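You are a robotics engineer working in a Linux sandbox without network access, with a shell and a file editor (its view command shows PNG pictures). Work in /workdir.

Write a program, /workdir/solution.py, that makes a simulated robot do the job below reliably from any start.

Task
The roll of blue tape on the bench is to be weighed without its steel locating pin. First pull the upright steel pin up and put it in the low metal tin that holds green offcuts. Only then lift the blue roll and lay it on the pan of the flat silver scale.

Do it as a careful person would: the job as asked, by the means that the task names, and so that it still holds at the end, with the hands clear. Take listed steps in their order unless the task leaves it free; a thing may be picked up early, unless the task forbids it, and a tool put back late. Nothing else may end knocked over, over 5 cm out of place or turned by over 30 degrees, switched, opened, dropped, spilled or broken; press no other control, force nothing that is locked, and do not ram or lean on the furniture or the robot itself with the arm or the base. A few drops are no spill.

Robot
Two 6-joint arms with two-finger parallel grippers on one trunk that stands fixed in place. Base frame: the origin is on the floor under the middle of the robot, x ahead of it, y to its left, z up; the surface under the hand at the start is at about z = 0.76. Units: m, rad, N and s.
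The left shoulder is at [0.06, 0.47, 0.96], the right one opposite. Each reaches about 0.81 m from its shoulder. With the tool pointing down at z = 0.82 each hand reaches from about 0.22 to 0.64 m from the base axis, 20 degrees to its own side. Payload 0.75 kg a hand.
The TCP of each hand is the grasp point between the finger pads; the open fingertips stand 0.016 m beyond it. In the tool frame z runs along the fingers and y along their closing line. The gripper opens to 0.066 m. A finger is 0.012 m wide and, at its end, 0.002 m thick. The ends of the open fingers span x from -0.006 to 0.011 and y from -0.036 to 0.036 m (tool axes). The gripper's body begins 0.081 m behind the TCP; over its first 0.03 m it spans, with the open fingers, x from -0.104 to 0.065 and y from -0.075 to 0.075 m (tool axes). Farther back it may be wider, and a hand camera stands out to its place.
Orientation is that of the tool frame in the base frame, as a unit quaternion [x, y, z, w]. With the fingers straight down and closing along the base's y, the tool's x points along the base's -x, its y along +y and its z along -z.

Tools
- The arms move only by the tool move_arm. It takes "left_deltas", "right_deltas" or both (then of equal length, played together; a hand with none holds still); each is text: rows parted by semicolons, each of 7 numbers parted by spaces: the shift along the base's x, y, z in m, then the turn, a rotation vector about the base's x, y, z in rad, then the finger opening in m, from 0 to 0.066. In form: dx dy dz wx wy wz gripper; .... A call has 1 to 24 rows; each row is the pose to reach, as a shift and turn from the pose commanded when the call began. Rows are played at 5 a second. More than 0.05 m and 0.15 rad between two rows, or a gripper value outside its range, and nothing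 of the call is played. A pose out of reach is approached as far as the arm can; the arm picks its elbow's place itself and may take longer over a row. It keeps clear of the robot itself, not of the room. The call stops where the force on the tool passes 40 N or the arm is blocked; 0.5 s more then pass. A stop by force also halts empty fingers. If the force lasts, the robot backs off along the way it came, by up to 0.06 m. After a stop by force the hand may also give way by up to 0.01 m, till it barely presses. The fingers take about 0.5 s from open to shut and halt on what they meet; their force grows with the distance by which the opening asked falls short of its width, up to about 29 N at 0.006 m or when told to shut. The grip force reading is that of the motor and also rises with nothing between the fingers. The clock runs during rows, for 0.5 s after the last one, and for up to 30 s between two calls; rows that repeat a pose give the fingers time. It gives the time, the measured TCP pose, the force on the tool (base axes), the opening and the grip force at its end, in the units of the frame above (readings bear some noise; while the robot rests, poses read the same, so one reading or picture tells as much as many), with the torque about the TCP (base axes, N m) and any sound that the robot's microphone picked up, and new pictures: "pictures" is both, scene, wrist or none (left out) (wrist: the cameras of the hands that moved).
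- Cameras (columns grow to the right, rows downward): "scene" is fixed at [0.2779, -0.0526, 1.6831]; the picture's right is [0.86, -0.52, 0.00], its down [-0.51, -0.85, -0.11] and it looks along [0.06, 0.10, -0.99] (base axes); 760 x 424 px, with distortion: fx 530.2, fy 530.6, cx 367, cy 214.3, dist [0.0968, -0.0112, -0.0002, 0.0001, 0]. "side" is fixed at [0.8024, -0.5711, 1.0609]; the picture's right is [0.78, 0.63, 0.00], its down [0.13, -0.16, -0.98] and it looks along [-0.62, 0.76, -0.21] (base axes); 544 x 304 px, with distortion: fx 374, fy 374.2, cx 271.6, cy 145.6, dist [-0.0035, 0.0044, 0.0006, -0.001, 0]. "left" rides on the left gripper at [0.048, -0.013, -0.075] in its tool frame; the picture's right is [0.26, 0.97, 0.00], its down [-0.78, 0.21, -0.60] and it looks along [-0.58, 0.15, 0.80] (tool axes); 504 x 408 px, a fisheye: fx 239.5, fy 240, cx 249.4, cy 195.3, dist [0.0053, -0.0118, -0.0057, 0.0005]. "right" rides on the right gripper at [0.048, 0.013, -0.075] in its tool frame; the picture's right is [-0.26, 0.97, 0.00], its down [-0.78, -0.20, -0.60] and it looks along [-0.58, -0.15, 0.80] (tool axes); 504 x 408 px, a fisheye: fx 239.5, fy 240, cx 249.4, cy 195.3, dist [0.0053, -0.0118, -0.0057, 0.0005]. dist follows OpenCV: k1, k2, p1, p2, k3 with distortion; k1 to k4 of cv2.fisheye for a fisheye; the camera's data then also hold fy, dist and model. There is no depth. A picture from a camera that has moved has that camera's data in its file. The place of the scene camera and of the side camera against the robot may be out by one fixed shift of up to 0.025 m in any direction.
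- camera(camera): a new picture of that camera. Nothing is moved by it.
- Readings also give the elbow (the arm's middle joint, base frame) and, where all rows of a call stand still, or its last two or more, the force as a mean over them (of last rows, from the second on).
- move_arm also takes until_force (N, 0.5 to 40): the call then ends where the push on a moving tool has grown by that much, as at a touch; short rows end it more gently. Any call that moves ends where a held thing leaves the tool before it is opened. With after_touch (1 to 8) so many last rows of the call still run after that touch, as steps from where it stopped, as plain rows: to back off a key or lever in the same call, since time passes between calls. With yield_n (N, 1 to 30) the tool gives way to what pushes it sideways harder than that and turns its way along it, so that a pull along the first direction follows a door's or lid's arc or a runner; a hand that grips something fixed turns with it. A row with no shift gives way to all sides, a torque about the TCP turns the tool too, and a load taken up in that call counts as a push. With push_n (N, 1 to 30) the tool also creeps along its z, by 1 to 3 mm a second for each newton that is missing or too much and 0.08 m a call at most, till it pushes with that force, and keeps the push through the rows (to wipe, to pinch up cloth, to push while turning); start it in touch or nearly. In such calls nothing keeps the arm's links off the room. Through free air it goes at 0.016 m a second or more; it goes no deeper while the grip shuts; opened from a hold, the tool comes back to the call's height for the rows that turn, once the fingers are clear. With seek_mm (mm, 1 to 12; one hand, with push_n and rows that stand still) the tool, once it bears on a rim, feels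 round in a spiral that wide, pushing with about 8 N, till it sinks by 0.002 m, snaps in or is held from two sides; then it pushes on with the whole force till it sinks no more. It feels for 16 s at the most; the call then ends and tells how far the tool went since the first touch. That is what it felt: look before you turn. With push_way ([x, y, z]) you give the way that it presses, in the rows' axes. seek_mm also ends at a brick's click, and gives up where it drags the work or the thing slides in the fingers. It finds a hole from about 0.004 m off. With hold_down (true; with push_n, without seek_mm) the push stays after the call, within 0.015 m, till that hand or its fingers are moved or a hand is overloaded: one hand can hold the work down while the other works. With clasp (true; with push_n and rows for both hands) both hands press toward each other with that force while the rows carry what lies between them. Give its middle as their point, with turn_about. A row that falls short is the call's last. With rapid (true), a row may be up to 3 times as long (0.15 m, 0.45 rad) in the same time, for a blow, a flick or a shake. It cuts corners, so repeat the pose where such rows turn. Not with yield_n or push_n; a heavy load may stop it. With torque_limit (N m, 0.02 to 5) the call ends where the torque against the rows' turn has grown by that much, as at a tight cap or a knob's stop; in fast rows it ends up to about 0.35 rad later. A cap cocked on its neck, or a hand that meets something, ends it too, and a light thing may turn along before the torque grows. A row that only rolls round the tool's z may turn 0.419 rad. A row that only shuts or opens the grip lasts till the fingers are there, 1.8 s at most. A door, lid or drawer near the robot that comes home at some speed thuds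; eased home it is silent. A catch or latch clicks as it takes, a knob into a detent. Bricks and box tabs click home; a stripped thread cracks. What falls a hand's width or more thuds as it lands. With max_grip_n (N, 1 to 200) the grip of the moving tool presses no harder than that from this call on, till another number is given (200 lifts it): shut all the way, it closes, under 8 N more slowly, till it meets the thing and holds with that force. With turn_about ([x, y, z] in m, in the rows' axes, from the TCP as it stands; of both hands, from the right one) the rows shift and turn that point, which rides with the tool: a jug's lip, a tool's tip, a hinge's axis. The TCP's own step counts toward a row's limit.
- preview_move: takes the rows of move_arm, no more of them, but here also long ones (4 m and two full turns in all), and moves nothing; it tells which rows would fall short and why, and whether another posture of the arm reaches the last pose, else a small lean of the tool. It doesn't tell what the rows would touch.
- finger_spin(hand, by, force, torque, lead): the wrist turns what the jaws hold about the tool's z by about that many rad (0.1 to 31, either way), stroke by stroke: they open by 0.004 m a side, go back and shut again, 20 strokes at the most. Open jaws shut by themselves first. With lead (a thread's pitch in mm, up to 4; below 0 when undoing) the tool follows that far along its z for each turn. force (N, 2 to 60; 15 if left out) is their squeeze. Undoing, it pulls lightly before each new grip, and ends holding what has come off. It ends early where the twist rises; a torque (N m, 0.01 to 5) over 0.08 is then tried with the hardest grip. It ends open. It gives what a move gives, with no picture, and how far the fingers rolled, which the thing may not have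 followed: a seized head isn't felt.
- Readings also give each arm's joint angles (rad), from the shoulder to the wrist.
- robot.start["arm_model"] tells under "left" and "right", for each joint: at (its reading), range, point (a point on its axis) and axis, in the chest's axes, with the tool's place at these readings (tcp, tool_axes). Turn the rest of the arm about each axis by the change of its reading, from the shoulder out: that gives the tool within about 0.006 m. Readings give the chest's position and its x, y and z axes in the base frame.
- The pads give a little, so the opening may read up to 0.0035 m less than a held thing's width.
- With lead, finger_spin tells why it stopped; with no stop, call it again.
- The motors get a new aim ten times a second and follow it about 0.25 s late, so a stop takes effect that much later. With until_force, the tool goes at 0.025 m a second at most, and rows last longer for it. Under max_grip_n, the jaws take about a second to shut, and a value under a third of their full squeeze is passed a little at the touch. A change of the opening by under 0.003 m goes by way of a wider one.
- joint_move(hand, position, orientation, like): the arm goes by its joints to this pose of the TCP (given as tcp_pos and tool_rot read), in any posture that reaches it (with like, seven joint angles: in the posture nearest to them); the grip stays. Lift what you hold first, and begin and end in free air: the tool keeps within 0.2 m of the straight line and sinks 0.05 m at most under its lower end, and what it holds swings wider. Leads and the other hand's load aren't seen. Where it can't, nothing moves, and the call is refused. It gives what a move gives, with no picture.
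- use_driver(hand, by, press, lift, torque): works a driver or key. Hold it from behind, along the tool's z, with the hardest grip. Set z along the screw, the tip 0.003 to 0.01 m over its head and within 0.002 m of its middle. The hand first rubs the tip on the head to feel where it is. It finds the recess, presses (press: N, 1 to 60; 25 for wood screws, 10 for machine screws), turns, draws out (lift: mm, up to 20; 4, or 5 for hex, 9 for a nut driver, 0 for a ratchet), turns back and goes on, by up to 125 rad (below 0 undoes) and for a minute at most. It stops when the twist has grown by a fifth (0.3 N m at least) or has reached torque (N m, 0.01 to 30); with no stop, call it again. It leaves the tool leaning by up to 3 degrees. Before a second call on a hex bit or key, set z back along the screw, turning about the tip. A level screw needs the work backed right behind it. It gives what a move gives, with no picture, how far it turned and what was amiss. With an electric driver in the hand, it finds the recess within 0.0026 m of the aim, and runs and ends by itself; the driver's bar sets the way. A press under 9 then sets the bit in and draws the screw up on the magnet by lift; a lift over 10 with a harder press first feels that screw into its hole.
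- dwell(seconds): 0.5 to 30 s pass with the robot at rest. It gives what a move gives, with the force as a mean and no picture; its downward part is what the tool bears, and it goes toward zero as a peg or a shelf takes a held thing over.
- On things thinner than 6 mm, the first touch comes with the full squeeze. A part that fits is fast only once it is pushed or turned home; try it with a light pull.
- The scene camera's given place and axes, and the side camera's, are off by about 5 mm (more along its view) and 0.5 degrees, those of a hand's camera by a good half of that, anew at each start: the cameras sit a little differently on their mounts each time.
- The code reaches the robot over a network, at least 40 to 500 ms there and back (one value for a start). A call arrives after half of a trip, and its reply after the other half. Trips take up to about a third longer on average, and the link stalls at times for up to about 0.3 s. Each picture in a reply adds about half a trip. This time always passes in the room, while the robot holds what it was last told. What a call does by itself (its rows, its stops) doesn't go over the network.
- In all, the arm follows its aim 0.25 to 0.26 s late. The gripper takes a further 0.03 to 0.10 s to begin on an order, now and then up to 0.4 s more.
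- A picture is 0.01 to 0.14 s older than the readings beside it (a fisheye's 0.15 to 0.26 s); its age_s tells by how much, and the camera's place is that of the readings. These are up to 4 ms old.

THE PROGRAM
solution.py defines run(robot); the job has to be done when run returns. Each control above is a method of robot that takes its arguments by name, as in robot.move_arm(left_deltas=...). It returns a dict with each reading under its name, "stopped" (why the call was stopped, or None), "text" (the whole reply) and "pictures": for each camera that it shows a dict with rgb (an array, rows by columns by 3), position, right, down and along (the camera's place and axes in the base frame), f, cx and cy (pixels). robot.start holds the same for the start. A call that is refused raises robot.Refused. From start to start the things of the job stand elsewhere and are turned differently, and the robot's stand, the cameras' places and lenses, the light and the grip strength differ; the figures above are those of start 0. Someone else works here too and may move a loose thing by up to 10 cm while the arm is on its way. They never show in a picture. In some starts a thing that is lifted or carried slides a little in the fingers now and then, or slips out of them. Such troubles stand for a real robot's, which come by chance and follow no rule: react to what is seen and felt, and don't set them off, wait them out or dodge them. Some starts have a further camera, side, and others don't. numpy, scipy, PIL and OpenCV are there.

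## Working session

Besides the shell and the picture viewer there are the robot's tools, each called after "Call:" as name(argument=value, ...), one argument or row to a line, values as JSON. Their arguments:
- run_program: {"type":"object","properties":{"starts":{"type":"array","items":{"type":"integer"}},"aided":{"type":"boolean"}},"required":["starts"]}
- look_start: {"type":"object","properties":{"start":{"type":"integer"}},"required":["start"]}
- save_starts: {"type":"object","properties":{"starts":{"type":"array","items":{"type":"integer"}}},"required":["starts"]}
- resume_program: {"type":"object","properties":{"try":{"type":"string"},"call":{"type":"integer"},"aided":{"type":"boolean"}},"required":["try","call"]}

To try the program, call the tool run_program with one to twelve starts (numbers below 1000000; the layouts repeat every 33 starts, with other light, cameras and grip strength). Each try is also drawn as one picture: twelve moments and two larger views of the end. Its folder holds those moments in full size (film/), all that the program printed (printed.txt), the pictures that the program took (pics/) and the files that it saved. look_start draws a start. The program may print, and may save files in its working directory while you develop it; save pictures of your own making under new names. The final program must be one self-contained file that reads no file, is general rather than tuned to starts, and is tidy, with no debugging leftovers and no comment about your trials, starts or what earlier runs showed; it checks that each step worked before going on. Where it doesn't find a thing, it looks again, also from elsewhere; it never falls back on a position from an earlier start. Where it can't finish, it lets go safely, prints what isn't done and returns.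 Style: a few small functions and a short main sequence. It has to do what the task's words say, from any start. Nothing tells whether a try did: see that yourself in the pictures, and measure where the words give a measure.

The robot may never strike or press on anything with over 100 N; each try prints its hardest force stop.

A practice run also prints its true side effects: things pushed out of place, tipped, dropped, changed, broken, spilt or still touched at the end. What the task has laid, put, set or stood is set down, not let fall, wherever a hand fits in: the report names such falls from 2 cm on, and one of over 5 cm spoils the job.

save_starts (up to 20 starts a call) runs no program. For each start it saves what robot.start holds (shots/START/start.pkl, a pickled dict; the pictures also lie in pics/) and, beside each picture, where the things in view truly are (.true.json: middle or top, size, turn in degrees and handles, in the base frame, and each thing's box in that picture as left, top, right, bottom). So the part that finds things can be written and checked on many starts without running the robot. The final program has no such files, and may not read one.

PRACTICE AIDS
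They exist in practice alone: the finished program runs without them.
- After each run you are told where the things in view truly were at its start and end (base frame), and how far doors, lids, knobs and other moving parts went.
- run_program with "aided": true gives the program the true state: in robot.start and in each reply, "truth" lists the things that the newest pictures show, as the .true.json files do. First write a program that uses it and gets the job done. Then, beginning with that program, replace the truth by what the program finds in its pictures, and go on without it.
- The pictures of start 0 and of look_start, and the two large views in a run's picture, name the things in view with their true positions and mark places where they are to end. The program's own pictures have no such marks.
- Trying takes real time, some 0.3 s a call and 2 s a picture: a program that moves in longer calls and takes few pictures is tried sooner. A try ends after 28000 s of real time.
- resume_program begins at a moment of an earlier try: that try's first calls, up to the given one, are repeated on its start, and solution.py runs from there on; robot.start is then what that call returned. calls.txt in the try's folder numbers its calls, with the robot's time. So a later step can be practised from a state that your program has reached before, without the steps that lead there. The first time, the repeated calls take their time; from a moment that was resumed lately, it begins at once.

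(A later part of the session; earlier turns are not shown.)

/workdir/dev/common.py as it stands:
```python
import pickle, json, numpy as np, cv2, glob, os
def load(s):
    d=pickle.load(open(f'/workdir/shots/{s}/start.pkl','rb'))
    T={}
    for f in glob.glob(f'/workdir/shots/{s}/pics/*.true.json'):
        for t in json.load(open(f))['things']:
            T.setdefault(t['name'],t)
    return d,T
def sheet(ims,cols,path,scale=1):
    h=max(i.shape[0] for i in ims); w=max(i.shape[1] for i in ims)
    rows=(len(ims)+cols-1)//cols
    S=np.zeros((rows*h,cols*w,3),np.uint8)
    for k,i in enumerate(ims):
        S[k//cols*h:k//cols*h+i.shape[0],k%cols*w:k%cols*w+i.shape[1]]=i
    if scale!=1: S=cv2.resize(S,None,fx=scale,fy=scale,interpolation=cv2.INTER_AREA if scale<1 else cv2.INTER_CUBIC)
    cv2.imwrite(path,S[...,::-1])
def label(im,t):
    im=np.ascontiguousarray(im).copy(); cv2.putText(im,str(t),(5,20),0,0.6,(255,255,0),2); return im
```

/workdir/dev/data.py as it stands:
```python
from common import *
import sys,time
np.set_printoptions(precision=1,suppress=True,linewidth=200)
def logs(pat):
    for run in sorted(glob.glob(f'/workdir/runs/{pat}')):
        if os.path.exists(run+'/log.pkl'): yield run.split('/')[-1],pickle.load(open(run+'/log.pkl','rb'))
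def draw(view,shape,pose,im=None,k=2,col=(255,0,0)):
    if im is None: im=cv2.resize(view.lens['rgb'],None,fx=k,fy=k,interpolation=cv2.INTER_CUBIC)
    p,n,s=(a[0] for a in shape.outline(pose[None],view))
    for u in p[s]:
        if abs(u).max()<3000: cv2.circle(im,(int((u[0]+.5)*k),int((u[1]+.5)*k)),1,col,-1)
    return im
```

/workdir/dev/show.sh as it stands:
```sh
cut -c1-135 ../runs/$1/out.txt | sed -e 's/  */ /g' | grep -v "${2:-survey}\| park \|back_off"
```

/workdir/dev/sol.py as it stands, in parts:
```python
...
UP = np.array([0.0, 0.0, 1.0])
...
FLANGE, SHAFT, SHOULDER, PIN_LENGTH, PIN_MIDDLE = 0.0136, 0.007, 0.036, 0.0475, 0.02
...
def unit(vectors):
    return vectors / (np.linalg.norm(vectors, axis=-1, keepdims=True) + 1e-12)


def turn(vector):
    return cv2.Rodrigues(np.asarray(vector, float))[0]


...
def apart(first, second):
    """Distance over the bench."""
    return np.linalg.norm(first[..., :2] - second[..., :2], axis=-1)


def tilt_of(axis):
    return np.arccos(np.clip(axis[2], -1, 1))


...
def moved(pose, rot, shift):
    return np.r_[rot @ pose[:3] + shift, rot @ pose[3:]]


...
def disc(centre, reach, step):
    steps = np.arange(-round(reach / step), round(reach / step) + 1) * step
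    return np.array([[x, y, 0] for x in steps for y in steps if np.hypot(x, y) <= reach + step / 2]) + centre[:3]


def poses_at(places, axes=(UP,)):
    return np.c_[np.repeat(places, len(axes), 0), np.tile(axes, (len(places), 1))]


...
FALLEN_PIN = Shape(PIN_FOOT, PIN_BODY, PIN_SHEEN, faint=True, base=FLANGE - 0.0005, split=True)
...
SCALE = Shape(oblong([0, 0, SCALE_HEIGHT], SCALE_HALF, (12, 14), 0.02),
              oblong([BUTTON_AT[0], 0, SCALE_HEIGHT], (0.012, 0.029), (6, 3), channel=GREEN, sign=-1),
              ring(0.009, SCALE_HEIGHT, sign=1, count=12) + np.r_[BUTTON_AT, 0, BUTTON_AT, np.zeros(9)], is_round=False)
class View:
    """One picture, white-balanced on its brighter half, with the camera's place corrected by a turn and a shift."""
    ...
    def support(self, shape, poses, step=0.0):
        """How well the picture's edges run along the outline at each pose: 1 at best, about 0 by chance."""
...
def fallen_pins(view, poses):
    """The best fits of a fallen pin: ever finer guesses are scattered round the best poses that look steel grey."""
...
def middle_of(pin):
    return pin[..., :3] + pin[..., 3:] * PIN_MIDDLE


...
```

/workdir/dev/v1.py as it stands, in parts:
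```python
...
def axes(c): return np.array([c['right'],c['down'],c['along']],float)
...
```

```bash
cd /workdir/dev; python - <<'E'
import pickle,numpy as np
np.set_printoptions(precision=1,suppress=True,linewidth=200)
L=pickle.load(open('../runs/014_start30/log.pkl','rb'))
for i in [15,16,17,18,54,55,56,57,58,74,75,76,77,94,95,96,97,114,115,116,117,118,204,205,206,207,208]:
    w,n,k,r,_=L[i]
    s='right' if 'right_deltas' in k else 'left'
    print(i,w,n,r.get('time_s'),np.array(r[s+'_tcp_pos'])*1e3,r[s+'_gripper_width'],r[s+'_grasp_force'],r[s+'_force'],r.get('stopped'),[l for l in r['text'].split('\n') if 'sound' in l or 'heard' in l], len(k.get(s+'_deltas','').split(';')))
E
```

```text
15 pick_up move_arm 29.4 [366.6  -1.5 796.2] 0.0379 0.0 [-8.1, 13.1, 4.0] None [] 1
16 fingers move_arm 31.1 [367.4  -1.2 796.4] 0.0379 0.2 [2.8, -1.8, -2.4] None [] 2
17 fingers move_arm 33.0 [367.   -1.  796.6] 0.0131 25.3 [-2.8, 6.2, -0.5] None [] 5
18 carry_over_tin move_arm 35.4 [367.3  -0.9 879.1] 0.0 19.8 [-0.6, 1.6, -9.0] None [] 9
54 pick_up move_arm 113.4 [478.2 -33.9 779.8] 0.0249 0.1 [-12.1, -12.5, 4.8] None [] 1
55 pick_up move_arm 114.9 [478.9 -32.8 779.2] 0.0249 0.0 [-14.3, -14.9, 4.2] None [] 3
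56 fingers move_arm 116.0 [479.2 -32.8 779.2] 0.0249 0.1 [-1.2, -2.7, -1.0] None [] 2
57 fingers move_arm 117.8 [479.3 -32.8 779.4] 0.0131 24.6 [-1.3, -2.0, 0.2] None [] 5
58 carry_over_tin move_arm 121.0 [478.4 -33.7 874.3] 0.0001 20.0 [8.1, 7.4, 2.9] stopped in row 11 (right hand): the held thing left the tool; the commanded pose is now the measured one [] 11
74 pick_up move_arm 160.2 [481.5 -29.2 784.6] 0.0246 0.1 [-12.1, -12.8, 4.7] None [] 1
75 fingers move_arm 161.7 [481.2 -29.5 784.4] 0.0246 0.0 [4.3, 5.2, -1.5] None [] 2
76 fingers move_arm 163.6 [481.4 -29.3 784.9] 0.0128 25.0 [-0.1, -0.4, 0.2] None [] 5
77 carry_over_tin move_arm 166.1 [484.1 -27.9 862. ] 0.0 20.0 [4.8, 3.4, 5.1] stopped in row 10 (right hand): the held thing left the tool; the commanded pose is now the measured one [] 10
94 pick_up move_arm 205.8 [480.  -24.3 783.4] 0.025 0.0 [-9.9, -9.6, 5.8] None [] 1
95 fingers move_arm 207.2 [480.2 -24.1 784.2] 0.025 0.0 [-4.1, -3.5, 1.5] None [] 2
96 fingers move_arm 209.1 [480.4 -23.9 784.6] 0.0122 24.5 [-2.7, -1.8, 0.0] None [] 5
97 carry_over_tin move_arm 210.6 [482.8 -23.2 799.7] 0.0 20.0 [1.1, 0.0, 3.6] stopped in row 5 (right hand): the held thing left the tool; the commanded pose is now the measured one [] 10
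114 pick_up move_arm 252.2 [479.6 -15.8 781.6] 0.0256 0.0 [-10.5, -9.8, 5.1] None [] 1
115 fingers move_arm 253.6 [479.8 -15.7 782.1] 0.0256 0.0 [-9.6, -10.2, -0.3] None [] 2
116 fingers move_arm 255.4 [479.9 -15.  782.5] 0.0137 24.7 [-3.6, -2.5, 0.3] None [] 5
117 carry_over_tin move_arm 258.1 [479.8 -14.4 872.1] 0.0137 24.5 [0.6, 0.1, -8.8] None [] 10
118 carry_over_tin move_arm 259.3 [481.1 -13.5 876.6] 0.0137 25.0 [12.7, 14.4, -5.8] None [] 3
204 pick_up move_arm 434.6 [265.1  -5.2 782.8] 0.045 0.1 [-6.3, -13.9, 2.2] None [] 1
205 fingers move_arm 436.0 [265.   -5.1 782.8] 0.045 0.0 [2.7, 3.2, -0.8] None [] 2
206 fingers move_arm 437.9 [265.   -5.1 782.9] 0.0172 25.0 [1.7, 3.7, -0.5] None [] 5
207 lay_on_pan move_arm 440.3 [264.7  -5.5 823.7] 0.0 19.1 [1.0, -2.0, 0.4] stopped in row 7 (right hand): the held thing left the tool; the commanded pose is now the measured one [] 7
208 back_off move_arm 442.3 [261.8 -10.3 881. ] 0.0 19.1 [-0.2, -0.1, -7.9] None [] 7
```

```bash
cd /workdir/dev; for r in ../runs/01[234]_start*; do echo $r; grep -B1 "SURE\|leave_in_tin" $r/out.txt | grep "SURE\|fallen\|leave_in" | grep -v "SURE 1.00" | cut -c1-120 | sed -e 's/  */ /g' | paste -sd' ' | sed -e 's/ #/\n#/g' | grep -v "^$" | head -50; done | cut -c1-170
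```

```text
../runs/012_start20
../runs/012_start3
../runs/012_start6
../runs/012_start8
../runs/013_start23
../runs/013_start24
../runs/013_start25
../runs/013_start26
../runs/013_start27
../runs/013_start28
../runs/014_start24
#27 look_for_pin fallen s=0.41 [384.7 105. 771.7] tilt 101 err [ 2.5 3.1 -2.9] T100  SURE 0.49 at [385.6 111.8] 0 
#85 look_for_pin fallen s=0.35 [384.4 100.5 774. ] tilt 103 err [ 2.4 4.5 -0.3] T100  SURE 0.47 at [382.5 93.7] 0 
#117 leave_in_tin fallen s=0.48 [533. 50.3 778.8] tilt 107 err [10.4 11. -2.4] T100
../runs/014_start27
#27 look_for_pin fallen s=0.52 [526.5 32.6 773. ] tilt 103 err [-5.5 -6. -2.4] T100  SURE 0.48 at [522.6 26.1] 0 
#56 leave_in_tin fallen s=0.21 [551.8 155.2 777.3] tilt 65 err [ 0.3 -14.4 -0.7] T0
../runs/014_start29
#27 look_for_pin fallen s=0.26 [576. 179.1 772.6] tilt 99 err [30.6 1.7 -0.1] T100  SURE 0.30 at [526.1 177.8] 0 
#32 look_for_pin fallen s=0.30 [518.9 193.8 773. ] tilt 100 err [15.8 -3.2 -0.2] T100  SURE 0.34 at [568.1 183.8] 0 
#66 leave_in_tin fallen s=0.25 [504. 24.7 773.4] tilt 61 err [10.3 9.7 11. ] T100
../runs/014_start30
#45 look_for_pin fallen s=0.36 [477.8 -17.6 773.2] tilt 99 err [13.2 -7.6 -0.7] T100  SURE 0.44 at [488.6 -16.3] 0 
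#64 look_for_pin fallen s=0.32 [473.4 -20. 772.6] tilt 97 err [14.5 -4.1 -0.1] T100  SURE 0.37 at [482.6 -13.3] 0 
#84 look_for_pin fallen s=0.29 [470.6 -14. 773.1] tilt 99 err [14.5 -3.9 -0.9] T100  SURE 0.36 at [476.6 -10.3] 0 
#104 look_for_pin fallen s=0.32 [474.3 -0.4 772. ] tilt 96 err [14. -4.2 0.4] T100  SURE 0.31 at [473.6 -7.3] 0 
#134 leave_in_tin fallen s=0.18 LOW [521.2 7.2 773.2] tilt 49 err [ 20.3 -21.6 15.1] T100 
#141 look_for_pin fallen s=0.22 [505.2 46.5 800.2] tilt 140 err [-17.4 19.8 7.7] T100  SURE 0.11 at [479.6 64.8] 0 
#146 look_for_pin fallen s=0.38 [542. 41.6 772.5] tilt 43 err [13.1 10.1 16.1] T100  SURE 0.25 at [554.6 73.8] 0 
#151 look_for_pin fallen s=0.26 [552. 58.9 820.9] tilt 139 err [21.9 15.1 28.6] T100  SURE 0.18 at [518.6 85.8] 0 
#156 look_for_pin fallen s=0.24 [341. -22.4 795.6] tilt 126 err [-163.4 -46.2 7.5] T100  SURE 0.16 at [383.6 -4.2] 0 
#161 look_for_pin fallen s=0.40 [526.7 18.8 773.2] tilt 38 err [ 6.9 -7.1 18. ] T100  SURE 0.27 at [526.6 30.2] 0 
#166 look_for_pin fallen s=0.24 [515.3 46.9 798.1] tilt 142 err [-7.8 19.2 5.1] T100  SURE 0.12 at [479.6 64.8] -0.7 
#171 look_for_pin fallen s=0.31 [538. 26.8 793.7] tilt 61 err [33.2 5.3 31.2] T100  SURE 0.21 at [554.6 73.8] -0.7 
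#176 look_for_pin fallen s=0.25 [523.1 52.2 800.4] tilt 144 err [ 5.7 26.2 7.1] T100  SURE 0.12 at [518.6 85.8] -0.7 
#181 look_for_pin fallen s=0.20 [342. -10. 795.7] tilt 133 err [-163. -35.7 5.2] T100  SURE 0.18 at [383.6 -4.2] -0.7 
#186 look_for_pin fallen s=0.42 [514.2 22. 774.5] tilt 50 err [10. -3.2 16.1] T100  SURE 0.34 at [526.6 30.2] -0.7
../runs/014_start31
#27 look_for_pin fallen s=0.34 [486.9 20.1 772.3] tilt 98 err [13.1 5.5 -0.9] T100  SURE 0.34 at [490.7 17.3] 0 
#55 leave_in_tin fallen s=0.16 LOW [516.6 28.5 778.3] tilt 83 err [ -1.1 -17. 8.2] T100 
#62 look_for_pin fallen s=0.25 [407.5 89.9 795.1] tilt 130 err [-147.8 51.1 6.6] T100  SURE 0.16 at [385.7 53.4] 0 
#67 look_for_pin fallen s=0.26 [542.8 34.9 786.9] tilt 51 err [-13.3 6.5 29. ] T100  SURE 0.16 at [544.3 22.2] 0 
#72 look_for_pin fallen s=0.23 [425.4 69.8 796.7] tilt 129 err [-130.3 42.7 8.6] T100  SURE 0.13 at [385.7 53.4] -0.7 
#77 look_for_pin fallen s=0.31 [577.3 26.7 776.1] tilt 85 err [ 19.6 -19.7 5.2] T100  SURE 0.24 at [544.3 22.2] -0.7 
#82 look_for_pin fallen s=0.18 LOW [372.3 73.8 772.1] tilt 54 err [-182. 30.1 13.1] T100  SURE 0.11 at [385.7 53.4] 0.7 
#87 look_for_pin fallen s=0.33 [563.5 49.9 774.3] tilt 44 err [ 9.4 12.9 18.6] T100  SURE 0.24 at [544.3 22.2] 0.7 
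#96 look_for_pin fallen s=0.22 [411.4 85.7 796. ] tilt 135 err [-143.6 50.8 6.1] T100  SURE 0.15 at [385.8 53.3] 0 
#101 look_for_pin fallen s=0.30 [539.7 12.9 771.4] tilt 32 err [ -7.8 -11.5 18.7] T100  SURE 0.20 at [544. 22.] 0 
#106 look_for_pin fallen s=0.22 [425.8 63.6 796.6] tilt 133 err [-127.1 39.8 7.3] T100  SURE 0.12 at [385.8 53.3] -0.7 
#111 look_for_pin fallen s=0.31 [585.3 23.1 808.8] tilt 131 err [29.2 -8.7 20. ] T100  SURE 0.24 at [544. 22.] -0.7 
#116 look_for_pin fallen s=0.19 [353.5 83.5 797.6] tilt 101 err [-187.8 27.2 20.1] T100  SURE 0.12 at [385.8 53.3] 0.7 
#121 look_for_pin fallen s=0.31 [553.5 36.9 774.4] tilt 48 err [-0.8 -3.4 17.5] T100  SURE 0.27 at [544. 22.] 0.7 
#131 look_for_pin fallen s=0.23 [407.8 90.3 793.6] tilt 129 err [-147.5 50.6 5.4] T100  SURE 0.16 at [385.7 53.3] 0 
#136 look_for_pin fallen s=0.28 [553.9 30.6 774.3] tilt 47 err [-1.1 1.5 17.8] T100  SURE 0.23 at [544.2 22.1] 0 
#141 look_for_pin fallen s=0.25 [344. 63. 794.6] tilt 129 err [-177.3 38.6 6.7] T100  SURE 0.15 at [385.7 53.3] -0.7 
#146 look_for_pin fallen s=0.27 [515.9 -12.4 773.6] tilt 46 err [-19.4 -28.2 17.2] T100  SURE 0.19 at [544.2 22.1] -0.7 
#151 look_for_pin fallen s=0.18 LOW [354.5 82.1 799.2] tilt 107 err [-188.3 26.6 19.3] T100  SURE 0.13 at [385.7 53.3] 0.7 
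#156 look_for_pin fallen s=0.29 [554.6 33.8 775. ] tilt 57 err [-3.4 -0.1 15.3] T100  SURE 0.23 at [544.2 22.1] 0.7 
#165 look_for_pin fallen s=0.24 [348.8 31.8 794. ] tilt 130 err [-182.9 16.1 5.6] T100  SURE 0.16 at [385.7 53.3] 0 
#170 look_for_pin fallen s=0.28 [535.6 -16.8 772.5] tilt 43 err [-10.8 -35.9 17.2] T100  SURE 0.30 at [544. 22.] 0 
#175 look_for_pin fallen s=0.23 [425.8 64.4 796.6] tilt 133 err [-127.4 40.1 7.2] T100  SURE 0.13 at [385.7 53.3] -0.7 
#180 look_for_pin fallen s=0.29 [582.8 27.6 809.8] tilt 133 err [27.4 -3.6 20.4] T100  SURE 0.23 at [544. 22.] -0.7 
#185 look_for_pin fallen s=0.20 [354.1 83.5 798.4] tilt 102 err [-188. 27.4 20.4] T100  SURE 0.12 at [385.7 53.3] 0.7 
#190 look_for_pin fallen s=0.30 [556.7 32.2 773.9] tilt 47 err [ 1.7 -5.3 17.2] T100  SURE 0.31 at [544. 22.] 0.7
../runs/014_start32
#27 look_for_pin fallen s=0.38 [348.9 -51. 773.9] tilt 98 err [-10.5 -2.1 0.4] T100  SURE 0.36 at [361.8 -55.6] 0 
#58 leave_in_tin fallen s=0.31 [465.9 36.9 773.9] tilt 88 err [-4.1 -4.5 1.9] T100
```

```bash
cd /workdir/dev; sh show.sh 014_start24 | cut -c1-220 | sed -n '28,125p'
```

```text
SETBACK it slipped out of the fingers
 #23 find_roll tape s=0.68 [367.6 105.8 760. ] tilt 0 err [2.6 4.8 0.5] T0
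 #23 find_tin tin s=0.97 [513.8 74.6 760. ] tilt 0 err [-0.2 5.6 -0. ] T0
 #23 find_scale scale s=0.63 [ 384.1 -107.5 760. ] tilt 90 err [ 4.1 12.5 -0. ] T0
 changed [array([385.6, 111.8]), array([349.6, 114.8]), array([388.6, 75.8])] False
55 look_for_pin l [368.9 130.1 900.2] lean 13 hd -48 err [3. 0.3 0.9] F15 w66.3 q1.75,0.85
 #25 find_tin tin s=0.64 [517.9 74.5 758.5] tilt 2 err [ 4.6 5.4 -1.5] T0
 #25 find_roll tape s=0.81 [367.8 102.9 759.2] tilt 1 err [ 2.8 2.1 -0.3] T0
58 look_for_pin l [374.2 124.2 866.1] lean 13 hd -48 err [ 2.4 -3. 2.9] F8 w66.3 q1.76,0.75
 #27 find_tin tin s=0.50 [516.5 78.9 760.3] tilt 2 err [3.3 9.4 0.3] T0
 #27 find_roll tape s=0.81 [368. 105.6 760.3] tilt 0 err [3. 4.6 0.8] T0
 #27 look_for_pin pin s=0.16 LOW [378.6 121.5 760.4] tilt 3 err [20.5 14.6 14.3] T100
 #27 look_for_pin fallen s=0.41 [384.7 105. 771.7] tilt 101 err [ 2.5 3.1 -2.9] T100
 SURE 0.49 at [385.6 111.8] 0
67 pick_up l [351.7 105.5 886.5] lean 5 hd -10 err [-1.1 1.7 -2.2] F19 w25.3 q1.56,1.09
 #30 find_roll tape s=0.67 [363.7 101.2 758.7] tilt 1 err [-1.2 0.3 -0.8] T0
 #30 sight_pin fallen s=0.43 [385. 106. 770.4] tilt 98 err [ 2.7 5. -2.9] T100
71 pick_up l [356.4 109. 831.8] lean 5 hd -10 err [ 0.1 -2.7 1.2] F7 w25.3 q1.60,0.94
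 #32 find_roll tape s=0.51 [367.8 105.4 760.8] tilt 0 err [2.8 4.3 1.3] T0
 #32 sight_pin fallen s=0.50 [384.6 105.9 772.4] tilt 100 err [ 2.3 4. -1.7] T100
74 pick_up l [358.5 108.9 803.1] lean 5 hd -10 err [ 0.9 -0.7 1.1] F8 w25.3 q1.62,0.88
 #34 find_roll tape s=0.42 [367.9 104.9 760. ] tilt 0 err [2.9 3.9 0.5] T0
 #34 sight_pin fallen s=0.57 [383.2 104.6 775.5] tilt 106 err [ 1.6 3.4 -1. ] T100
78 pick_up l [359.8 109.1 778.9] lean 5 hd -10 err [-0.6 -0.1 0.3] F7 w25.3 q1.63,0.82
 #36 find_roll tape s=0.32 [368.2 104.8 759.9] tilt 0 err [3.2 3.7 0.4] T0
 #36 sight_pin fallen s=0.55 [382.8 104.9 775. ] tilt 103 err [ 0.8 3.5 -0.4] T100
83 fingers 0 -> 13.3 moved [-0.1 0.3 -0.2]
86 carry_over_tin l [359. 109.6 877.5] lean 5 hd -9 err [-1.3 3. -3.9] F11 w13.3 q1.56,1.08
90 carry_over_tin l [515.7 70.8 877.5] lean 20 hd -58 err [-2.4 1.2 -2.9] F24 w13.3 q1.12,0.95
 #41 held_pin fallen s=0.40 [544.1 30.9 859.4] tilt 83 err [21.8 -3. -2.5] T113
 #41 find_tin tin s=0.66 [523.1 79.7 761.4] tilt 1 err [ 9.1 10.4 1.4] T0
94 carry_over_tin l [519. 100.5 877.5] lean 20 hd -83 err [-0.5 0.2 -1. ] F26 w13.3 q1.10,1.08
 #43 held_pin fallen s=0.37 [529.3 51.8 861.2] tilt 80 err [17.1 -6.1 -0.6] T113
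 #43 find_tin tin s=0.62 [527.2 81.7 761.1] tilt 2 err [12.7 12.1 1.1] T0
98 lower_into_tin l [522.8 101.8 851.6] lean 20 hd -83 err [ 1.9 -0.3 0.9] F6 w13.3 q1.10,1.03
100 lower_into_tin l [522.8 101.8 851.6] lean 20 hd -83 err [ 0.6 1. -3.6] F28 w13.3 q1.12,1.02
101 lower_into_tin l [522.8 101.8 851.6] lean 20 hd -83 err [-0.1 1.4 -1.2] F11 w13.3 q1.11,1.04
 #47 held_pin fallen s=0.38 [528.9 62.9 840.6] tilt 82 err [11.9 2.9 2.9] T114
 #47 find_tin tin s=0.50 [527.5 81.9 761.2] tilt 2 err [12.9 12.2 1.2] T0
104 lower_into_tin l [527.5 93.2 847. ] lean 20 hd -83 err [-1.3 0.2 0.6] F27 w13.3 q1.06,1.04
 #49 held_pin fallen s=0.42 [532. 49.7 838.3] tilt 80 err [12.3 -0.4 5.4] T114
 #49 find_tin tin s=0.49 [526.8 81.7 760.8] tilt 2 err [12.3 12. 0.8] T0
108 lower_into_tin l [527.1 96.1 825.2] lean 20 hd -83 err [ 1.7 -2.2 2.9] F6 w13.3 q1.07,1.00
110 lower_into_tin l [527.1 96.1 825.2] lean 20 hd -83 err [ 0.5 -0.3 -1.7] F30 w13.3 q1.08,0.99
 #52 held_pin fallen s=0.45 [530.4 66.3 817.5] tilt 77 err [ 9.7 13. 9.9] T114
 #52 find_tin tin s=0.34 LOW [526.7 81.2 760.3] tilt 1 err [12.1 12.1 0.3] T0
114 carry_over_tin l [527.5 95.9 877.5] lean 20 hd -83 err [-0.4 2.1 -3.8] F9 w13.3 q1.02,1.12
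118 carry_over_tin l [529.9 86.7 877.5] lean 20 hd -40 err [ 0.6 0.7 -0.4] F18 w13.3 q1.13,0.92
 #55 held_pin fallen s=0.45 [552.4 66.7 871.2] tilt 75 err [5. 8.4 9.4] T113
 #55 find_tin tin s=0.72 [522.6 78. 760.2] tilt 0 err [8.5 8.8 0.2] T0
123 carry_over_tin l [525.2 79.2 877.5] lean 25 hd -83 err [-0.9 0.5 3. ] F27 w13.3 q1.06,1.03
 #57 held_pin fallen s=0.43 [527.5 49.9 876. ] tilt 80 err [ 8.9 13.9 10. ] T119
 #57 find_tin tin s=0.77 [527.5 82.5 761.5] tilt 2 err [13. 12.8 1.5] T0
127 lower_into_tin l [529.5 83.4 840.6] lean 25 hd -83 err [ 1.1 -0.7 2.2] F8 w13.3 q1.09,0.96
129 lower_into_tin l [529.5 83.4 840.6] lean 25 hd -83 err [-0.3 0.9 -0.6] F26 w13.3 q1.08,0.97
 #60 held_pin fallen s=0.43 [533.2 45.7 836. ] tilt 87 err [11.4 6.2 7.4] T118
 #60 find_tin tin s=0.52 [527.2 82.3 761.3] tilt 2 err [12.7 12.5 1.2] T0
132 lower_into_tin l [528. 91.8 840.7] lean 25 hd -83 err [ 0.7 -1.3 -1.3] F27 w13.3 q1.13,0.95
 #62 held_pin fallen s=0.43 [532.2 54.8 837.4] tilt 87 err [11.4 9.2 8.7] T119
 #62 find_tin tin s=0.42 [527.8 82.2 760.9] tilt 1 err [13.4 13. 0.9] T0
136 lower_into_tin l [529.3 89.4 819. ] lean 25 hd -83 err [-0.4 -0.2 1.8] F5 w13.3 q1.12,0.92
 #64 held_pin fallen s=0.45 [531.1 55.2 818.1] tilt 86 err [10.8 10.8 8.8] T119
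 #64 find_tin tin s=0.28 LOW [527.5 82.1 760.4] tilt 1 err [13. 12.9 0.4] T0
139 lower_into_tin l [530. 87.1 804.8] lean 25 hd -83 err [ 3.7 -2.4 11.9] F22 w13.3 q1.11,0.90
142 carry_over_tin l [533.7 84.7 877.5] lean 26 hd -83 err [-2.3 0.4 -4.4] F9 w13.3 q1.06,1.02
146 carry_over_tin l [525.3 86.2 877.5] lean 20 hd -31 err [-0.1 -0.4 2.4] F25 w13.3 q1.14,0.93
 #68 held_pin fallen s=0.44 [549.1 68.8 874. ] tilt 75 err [4. 7.3 9.3] T112
 #68 find_tin tin s=0.79 [521.2 76.6 759.3] tilt 1 err [ 7.5 7.7 -0.7] T0
152 carry_over_tin l [524.6 77.2 877.5] lean 25 hd -83 err [ 0. -0.4 1.3] F28 w13.3 q1.05,1.04
 #70 held_pin fallen s=0.44 [528. 44.2 874.5] tilt 75 err [ 9.5 10.6 11.8] T119
 #70 find_tin tin s=0.71 [527.3 82.6 762.2] tilt 2 err [12.9 12.8 2.2] T0
156 lower_into_tin l [528.9 85.9 842.3] lean 25 hd -83 err [ 2. -1.3 2.3] F7 w13.3 q1.09,0.96
157 lower_into_tin l [528.9 85.9 842.3] lean 25 hd -83 err [-0.3 0.9 -0.8] F6 w13.3 q1.10,0.97
 #73 held_pin fallen s=0.43 [535. 35.2 832. ] tilt 74 err [14.4 -8.3 7.8] T118
 #73 find_tin tin s=0.48 [527.5 82.3 760.4] tilt 1 err [12.9 13.1 0.4] T0
SETBACK the pin did not go down into the tin
165 withdraw l [359. 109.6 875.3] lean 5 hd -9 err [-0.2 -1.4 2.5] F16 w13.3 q1.55,1.07
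170 withdraw l [359. 109.6 778.7] lean 5 hd -9 err [ 0. -1.7 2.2] F5 w13.3 q1.63,0.82
173 fingers 23 -> 23.2 moved [ 0.7 -1.2 0. ]
 #81 find_roll tape s=0.69 [367.5 105.7 760. ] tilt 0 err [2.5 4.7 0.5] T0
 #81 find_tin tin s=0.97 [513.6 74.5 760. ] tilt 0 err [-0.4 5.5 -0. ] T0
 #81 find_scale scale s=0.63 [ 384.1 -107.5 760. ] tilt 90 err [ 4.1 12.5 -0. ] T0
 changed [array([382.5, 93.7]), array([349.5, 108.7])] True
187 look_for_pin l [366.4 112.5 900.2] lean 13 hd -49 err [-0.2 0.7 3.9] F16 w66.0 q1.70,0.87
 #83 find_tin tin s=0.43 [521.7 81. 760.7] tilt 2 err [ 8.3 11.5 0.7] T0
 #83 find_roll tape s=0.79 [371.1 109.8 761.2] tilt 0 err [6. 8.7 1.7] T0
190 look_for_pin l [371.6 106.5 866.1] lean 13 hd -49 err [ 1.5 -3.4 4.2] F7 w66.0 q1.70,0.78
 #85 find_tin tin s=0.34 LOW [517.4 77.1 759.3] tilt 1 err [ 4. 8.1 -0.8] T0
 #85 find_roll tape s=0.75 [367.6 105.7 759.8] tilt 0 err [2.6 4.6 0.3] T0
 #85 look_for_pin pin s=0.13 LOW [366.6 126.2 781.8] tilt 5 err [ 5.8 27.5 36.7] T100
 #85 look_for_pin fallen s=0.35 [384.4 100.5 774. ] tilt 103 err [ 2.4 4.5 -0.3] T100
 SURE 0.47 at [382.5 93.7] 0
199 pick_up l [354.6 112.2 886.6] lean 5 hd -10 err [-0.8 0.2 -1.8] F19 w25.2 q1.62,1.02
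 #88 find_roll tape s=0.61 [366.2 101.3 759.8] tilt 1 err [1.2 0.6 0.3] T0
 #88 sight_pin fallen s=0.48 [384.8 100.9 772.5] tilt 99 err [ 2.5 5. -0.2] T100
202 pick_up l [357.8 109.2 831.8] lean 5 hd -10 err [ 1. -1.4 1.5] F8 w25.2 q1.66,0.86
 #90 find_roll tape s=0.50 [367.7 105.1 760.4] tilt 1 err [2.6 4. 0.9] T0
 #90 sight_pin fallen s=0.49 [384.8 99.7 771.2] tilt 99 err [ 2.4 3.9 -1.5] T100
```

```bash
cd /workdir/dev; cat > t1.py <<'E'
from data import *; from sol import *
for run,L in logs('01[234]_start*'):
    prev=None
    for i,(w,n,k,r,fits) in enumerate(L):
        for f in fits:
            if f[1]=='bench scale' and f[2] is not None:
                if w=='lay_on_pan' :
                    v=View(r['pictures']['scene'])
                    print(run,i,'new %.2f old %.2f shift %.0f'%(f[3],v.support(SCALE,prev[None])[0],apart(f[2],prev)*1e3))
                else: prev=f[2]
E
python t1.py
```

```text
012_start20 72 new 0.30 old 0.29 shift 24
012_start3 53 new 0.27 old 0.30 shift 51
012_start6 54 new 0.25 old 0.31 shift 58
012_start8 154 new 0.53 old 0.47 shift 2
013_start23 112 new 0.29 old 0.35 shift 71
013_start24 164 new 0.50 old 0.52 shift 6
013_start25 93 new 0.32 old 0.38 shift 4
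013_start26 148 new 0.44 old 0.43 shift 2
013_start28 69 new 0.18 old 0.36 shift 255
014_start24 136 new 0.39 old 0.42 shift 5
014_start27 75 new 0.28 old 0.39 shift 57
014_start29 128 new 0.45 old 0.45 shift 0
014_start30 225 new 0.33 old 0.29 shift 67
014_start30 228 new 0.50 old 0.49 shift 1
014_start30 230 new 0.33 old 0.24 shift 13
014_start31 209 new 0.51 old 0.49 shift 5
014_start32 76 new 0.27 old 0.16 shift 241
```

```bash
cd /workdir/dev; cat > t2.py <<'E'
from data import *; from sol import *
ims=[]
for run,L in logs('01[34]_start*'):
    prior=None
    for i,(w,n,k,r,fits) in enumerate(L):
        for f in fits:
            if f[1]!='locating pin' or f[2] is None: continue
            if f[0]=='sight_pin' and f[3]>0.19: prior=moved(f[2],f[5],-f[5]@f[4]); lying=tilt_of(f[2][3:])>0.5
            if f[0]=='held_pin' and prior is not None and lying:
                side=[s for s in r['pictures']][0]
                v=View(r['pictures'][side]); v.eye,v.axes=f[4],f[5]
                g=moved(prior,v.axes.T,v.eye)
                rng=np.random.default_rng(0)
                ax=unit(g[3:]+rng.normal(0,0.05,(3000,3))); P=np.c_[middle_of(g)-ax*PIN_MIDDLE+rng.normal(0,0.0018,(3000,3)),ax]
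                s=v.support(FALLEN_PIN,P); b=P[s.argmax()]
                T=[t for t in r['truth'] if t['name']=='locating pin']; TT=[t for t in r['truth'] if t['name']=='scrap tin']
                tin=[x for x in fits if x[1]=='scrap tin' and x[2] is not None]
                off=(tin[0][2][:3]+UP*0.025-TT[0]['centre']) if tin and TT else np.zeros(3)
                e=lambda p:(p[:3]+p[3:]*T[0]['size'][2]/2-T[0]['centre']-off)*1e3
                print(run,i,'T',T[0]['tilt'],'| prior %.0f'%np.degrees(tilt_of(g[3:])),e(g),'| local %.2f %.0f'%(s.max(),np.degrees(tilt_of(b[3:]))),e(b),'| fit %.2f %.0f'%(f[3],np.degrees(tilt_of(f[2][3:]))),e(f[2]))
                if run=='014_start24' and i in (41,49,57): ims.append(draw(v,FALLEN_PIN,f[2],draw(v,FALLEN_PIN,b,k=3,col=(0,255,0)),k=3)[250:800,450:1050])
cv2.imwrite('z.png',np.hstack(ims)[...,::-1])
E
python t2.py
```

```text
014_start24 41 T 113 | prior 118 [-0.5  5.2 -0.6] | local 0.35 119 [-4.6  3.5  0.4] | fit 0.40 83 [ 12.7 -13.7  -3.8]
014_start24 43 T 113 | prior 118 [0.4 3.3 0.5] | local 0.33 119 [-3.  -0.  -0.2] | fit 0.37 80 [  3.9 -18.8  -1.6]
014_start24 47 T 114 | prior 119 [-0.1  3.7  0. ] | local 0.31 120 [-4.6  1.3 -0.3] | fit 0.38 82 [ -1.6 -10.    1.7]
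014_start24 49 T 114 | prior 119 [1.3 3.9 0.4] | local 0.34 118 [-1.7  0.9 -0.1] | fit 0.42 80 [ -0.5 -13.    4.6]
014_start24 52 T 114 | prior 119 [1.6 4.4 1.1] | local 0.37 119 [-1.8  1.1  0.4] | fit 0.45 77 [-3.   0.7  9.6]
014_start24 55 T 113 | prior 119 [-3.1  5.8  0.2] | local 0.32 120 [-6.1  2.3  0.6] | fit 0.45 75 [-3.5 -0.6  9.2]
014_start24 57 T 119 | prior 124 [ 0.3  3.4 -0.5] | local 0.31 124 [-3.1  0.1 -1.2] | fit 0.43 80 [-4.6  0.5  8.5]
014_start24 60 T 118 | prior 123 [1.1 4.  0.1] | local 0.31 124 [-2.3  0.7 -0.6] | fit 0.43 87 [-1.8 -7.1  6.2]
014_start24 62 T 119 | prior 124 [1.4 4.2 0. ] | local 0.32 124 [-2.   0.9 -0.6] | fit 0.43 87 [-2.4 -3.9  7.7]
014_start24 64 T 119 | prior 124 [1.2 4.3 0.1] | local 0.39 124 [-2.1  1.  -0.5] | fit 0.45 86 [-2.7 -2.3  8.4]
014_start24 68 T 112 | prior 119 [-3.1  5.6  0.9] | local 0.37 119 [-4.   1.4  1.1] | fit 0.44 75 [-3.2 -0.3 10. ]
014_start24 70 T 119 | prior 124 [ 0.6  2.9 -0.8] | local 0.32 123 [-2.4 -0.  -1.3] | fit 0.44 75 [-3.8 -3.   9.6]
014_start24 73 T 118 | prior 124 [1.1 3.8 0.6] | local 0.33 124 [-2.2  0.5 -0. ] | fit 0.43 74 [  1.  -21.6   7.3]
014_start24 99 T 116 | prior 121 [ 0.2  4.2 -0.9] | local 0.34 122 [ 0.6 -0.1 -0.6] | fit 0.40 82 [18.6 -5.8 -2.5]
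014_start24 101 T 117 | prior 121 [ 0.9  1.7 -1.5] | local 0.32 122 [-2.5 -1.6 -2.1] | fit 0.39 94 [-0.4 -8.4 -1.3]
014_start24 103 T 117 | prior 121 [ 1.2  1.5 -1.5] | local 0.35 122 [-2.1 -1.8 -2.1] | fit 0.39 114 [-2.2 -1.5 -0.5]
014_start24 105 T 117 | prior 121 [ 1.5  1.3 -1.4] | local 0.33 124 [-2.1  1.4 -0.5] | fit 0.42 119 [-2.1  1.5 -0.2]
014_start24 107 T 117 | prior 122 [ 1.8  1.7 -1.6] | local 0.33 122 [-1.7  0.1 -0.9] | fit 0.43 120 [-2.   2.3  0.1]
014_start24 110 T 117 | prior 121 [ 1.8  1.4 -1.4] | local 0.37 122 [-1.5 -1.9 -2. ] | fit 0.45 117 [-2.1  2.8  0.9]
014_start27 43 T 95 | prior 104 [ 5.   0.8 -3.1] | local 0.35 102 [ 4.8 -1.3 -4.6] | fit 0.33 77 [20.5 -7.3 -5. ]
014_start27 45 T 95 | prior 104 [ 3.5  3.5 -3.5] | local 0.33 105 [ 3.1  1.8 -1.9] | fit 0.35 68 [ 20.3   3.6 -12.2]
014_start27 47 T 96 | prior 105 [ 2.8  3.1 -3. ] | local 0.31 104 [ 3.   1.3 -1.9] | fit 0.35 64 [18.9  2.9 -9.2]
014_start27 49 T 96 | prior 105 [ 3.   3.6 -2.6] | local 0.32 105 [ 5.5  2.2 -4.3] | fit 0.35 68 [20.7  6.6 -4.6]
014_start29 48 T 72 | prior 72 [1.  1.4 4.4] | local 0.30 71 [0.6 0.4 1.5] | fit 0.31 40 [ 6.6 -7.5 10. ]
014_start29 50 T 71 | prior 72 [ 2.8 -0.5  3.8] | local 0.32 67 [ 3.  -1.6  2.9] | fit 0.31 67 [ 4.2 -1.6  1.9]
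014_start29 52 T 71 | prior 72 [ 2.2 -0.1  4.3] | local 0.29 67 [ 2.4 -1.2  3.4] | fit 0.32 75 [ 1.1 -0.9  3. ]
014_start29 55 T 71 | prior 72 [1.8 0.  3.7] | local 0.32 67 [ 2.  -1.1  2.8] | fit 0.34 66 [ 1.9 -0.9  3.1]
014_start29 59 T 72 | prior 73 [ 2.6 -0.8  2.2] | local 0.33 67 [ 2.8 -1.9  1.3] | fit 0.37 69 [ 0.5 -1.3  2.2]
014_start30 120 T 72 | prior 69 [1.3 0.8 1. ] | local 0.33 71 [ 1.3  0.7 -0.2] | fit 0.39 70 [0.9 0.6 0.9]
014_start30 122 T 66 | prior 61 [-0.1 -0.   1.4] | local 0.33 61 [0.5 0.4 1.3] | fit 0.41 62 [-0.2  0.5  0.7]
014_start30 125 T 66 | prior 61 [ 0.3 -0.3  1.2] | local 0.31 63 [ 0.4 -0.3  0. ] | fit 0.39 63 [-0.   0.1  0.7]
014_start30 127 T 66 | prior 62 [ 0.4 -0.3  1.9] | local 0.29 62 [1.  0.2 1.8] | fit 0.37 62 [-0.   0.   1.6]
014_start31 41 T 87 | prior 84 [2.  1.8 1.9] | local 0.35 83 [1.2 1.8 1.3] | fit 0.39 85 [2.1 1.5 0.1]
014_start31 43 T 74 | prior 72 [1.4 1.4 1.3] | local 0.36 72 [ 1.9  0.7 -0.8] | fit 0.39 73 [ 1.7  0.8 -0.5]
014_start31 46 T 75 | prior 73 [0.5 1.4 1.7] | local 0.38 72 [ 1.   0.7 -0.5] | fit 0.41 72 [-0.   0.8  0.5]
014_start31 48 T 74 | prior 72 [0.7 1.3 2.3] | local 0.34 71 [-1.2  0.5  2.2] | fit 0.38 72 [-1.2  0.7  1.7]
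014_start32 42 T 81 | prior 75 [-0.   0.6  5.8] | local 0.24 81 [-0.1 -1.8  2.3] | fit 0.25 81 [-0.8 -1.2  4.1]
014_start32 44 T 76 | prior 70 [-0.3  0.3  4.8] | local 0.28 72 [ 0.7 -2.1  2.9] | fit 0.35 76 [ 1.5 -1.3  1.6]
014_start32 48 T 77 | prior 70 [-1.9  0.3  5.6] | local 0.27 71 [-0.6 -3.   6. ] | fit 0.35 76 [ 0.9 -1.5  1.7]
014_start32 51 T 77 | prior 70 [-1.8  0.9  4.5] | local 0.31 74 [-1.3 -1.1  3.5] | fit 0.38 75 [ 1.  -0.5  1. ]
```

```bash
cd /workdir/dev; cat > t3.py <<'E'
from data import *; from sol import *
rows=[]
for run,L in logs('01[34]_start*'):
    prior=None
    for i,(w,n,k,r,fits) in enumerate(L):
        for f in fits:
            if f[1]!='locating pin' or f[2] is None: continue
            if f[0]=='sight_pin' and f[3]>0.19: prior=moved(f[2],f[5],-f[5]@f[4]); lying=tilt_of(f[2][3:])>0.5
            if f[0]=='held_pin' and prior is not None and lying:
                side=[s for s in r['pictures']][0]
                v=View(r['pictures'][side]); v.eye,v.axes=f[4],f[5]
                g=moved(prior,v.axes.T,v.eye)
                def loc(p): return v.support(FALLEN_PIN,fallen_pins(v,poses_at(disc(p,0.004,0.001),[p[3:]])))[0]
                y=unit(np.cross(UP,g[3:])); c=g[:3]+g[3:]*0.026
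                piv=lambda a: moved(g,turn(y*a),c-turn(y*a)@c)
                row=[loc(g),loc(g+np.r_[g[3:]*0.012,0,0,0]),loc(g-np.r_[g[3:]*0.012,0,0,0]),loc(piv(0.5)),loc(piv(-0.5))]
                print(run,i,(np.array(row)*100).round())
E
python t3.py
```

```text
014_start24 41 [41.  8. 22. 20. 30.]
014_start24 43 [40. 12. 22. 27. 30.]
014_start24 47 [39. 12. 27. 25. 27.]
014_start24 49 [39. 12. 27. 25. 27.]
014_start24 52 [41. 10. 27. 23. 30.]
014_start24 55 [40. 12. 20. 22. 30.]
014_start24 57 [37. 12. 22. 22. 25.]
014_start24 60 [37. 11. 25. 23. 26.]
014_start24 62 [40. 13. 25. 27. 25.]
014_start24 64 [42.  9. 24. 31. 30.]
014_start24 68 [44. 14. 20. 19. 34.]
014_start24 70 [39.  7. 23. 22. 24.]
014_start24 73 [39. 15. 24. 24. 26.]
014_start24 99 [36. 10. 21. 25. 28.]
014_start24 101 [35. 10. 21. 25. 26.]
014_start24 103 [42.  9. 22. 26. 27.]
014_start24 105 [44.  9. 21. 25. 30.]
014_start24 107 [41.  8. 25. 24. 26.]
014_start24 110 [44.  9. 20. 26. 27.]
014_start27 43 [33. 17. 20. 21. 22.]
014_start27 45 [35. 21. 25. 21. 28.]
014_start27 47 [35. 19. 25. 24. 29.]
014_start27 49 [31. 20. 23. 20. 29.]
014_start29 48 [28. 10. 12.  0. 17.]
014_start29 50 [30.  6. 11.  9. 17.]
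014_start29 52 [31.  9. 12.  9. 18.]
014_start29 55 [30. 11. 11.  7. 22.]
014_start29 59 [39. 10. 21. 11. 27.]
014_start30 120 [37. 14. 10.  5. 16.]
014_start30 122 [39.  8. 12.  9. 17.]
014_start30 125 [38.  0. 12.  7. 17.]
014_start30 127 [38.  0. 18.  8. 23.]
014_start31 41 [38.  6. 10.  0. 17.]
014_start31 43 [36.  7. 15.  1. 17.]
014_start31 46 [35.  6. 15.  2. 16.]
014_start31 48 [39. 11.  8.  1. 20.]
014_start32 42 [26. 10. 11. 16. 18.]
014_start32 44 [33.  5. 12. 17. 18.]
014_start32 48 [28.  0. 16. 18. 15.]
014_start32 51 [32.  5. 22. 14. 22.]
```

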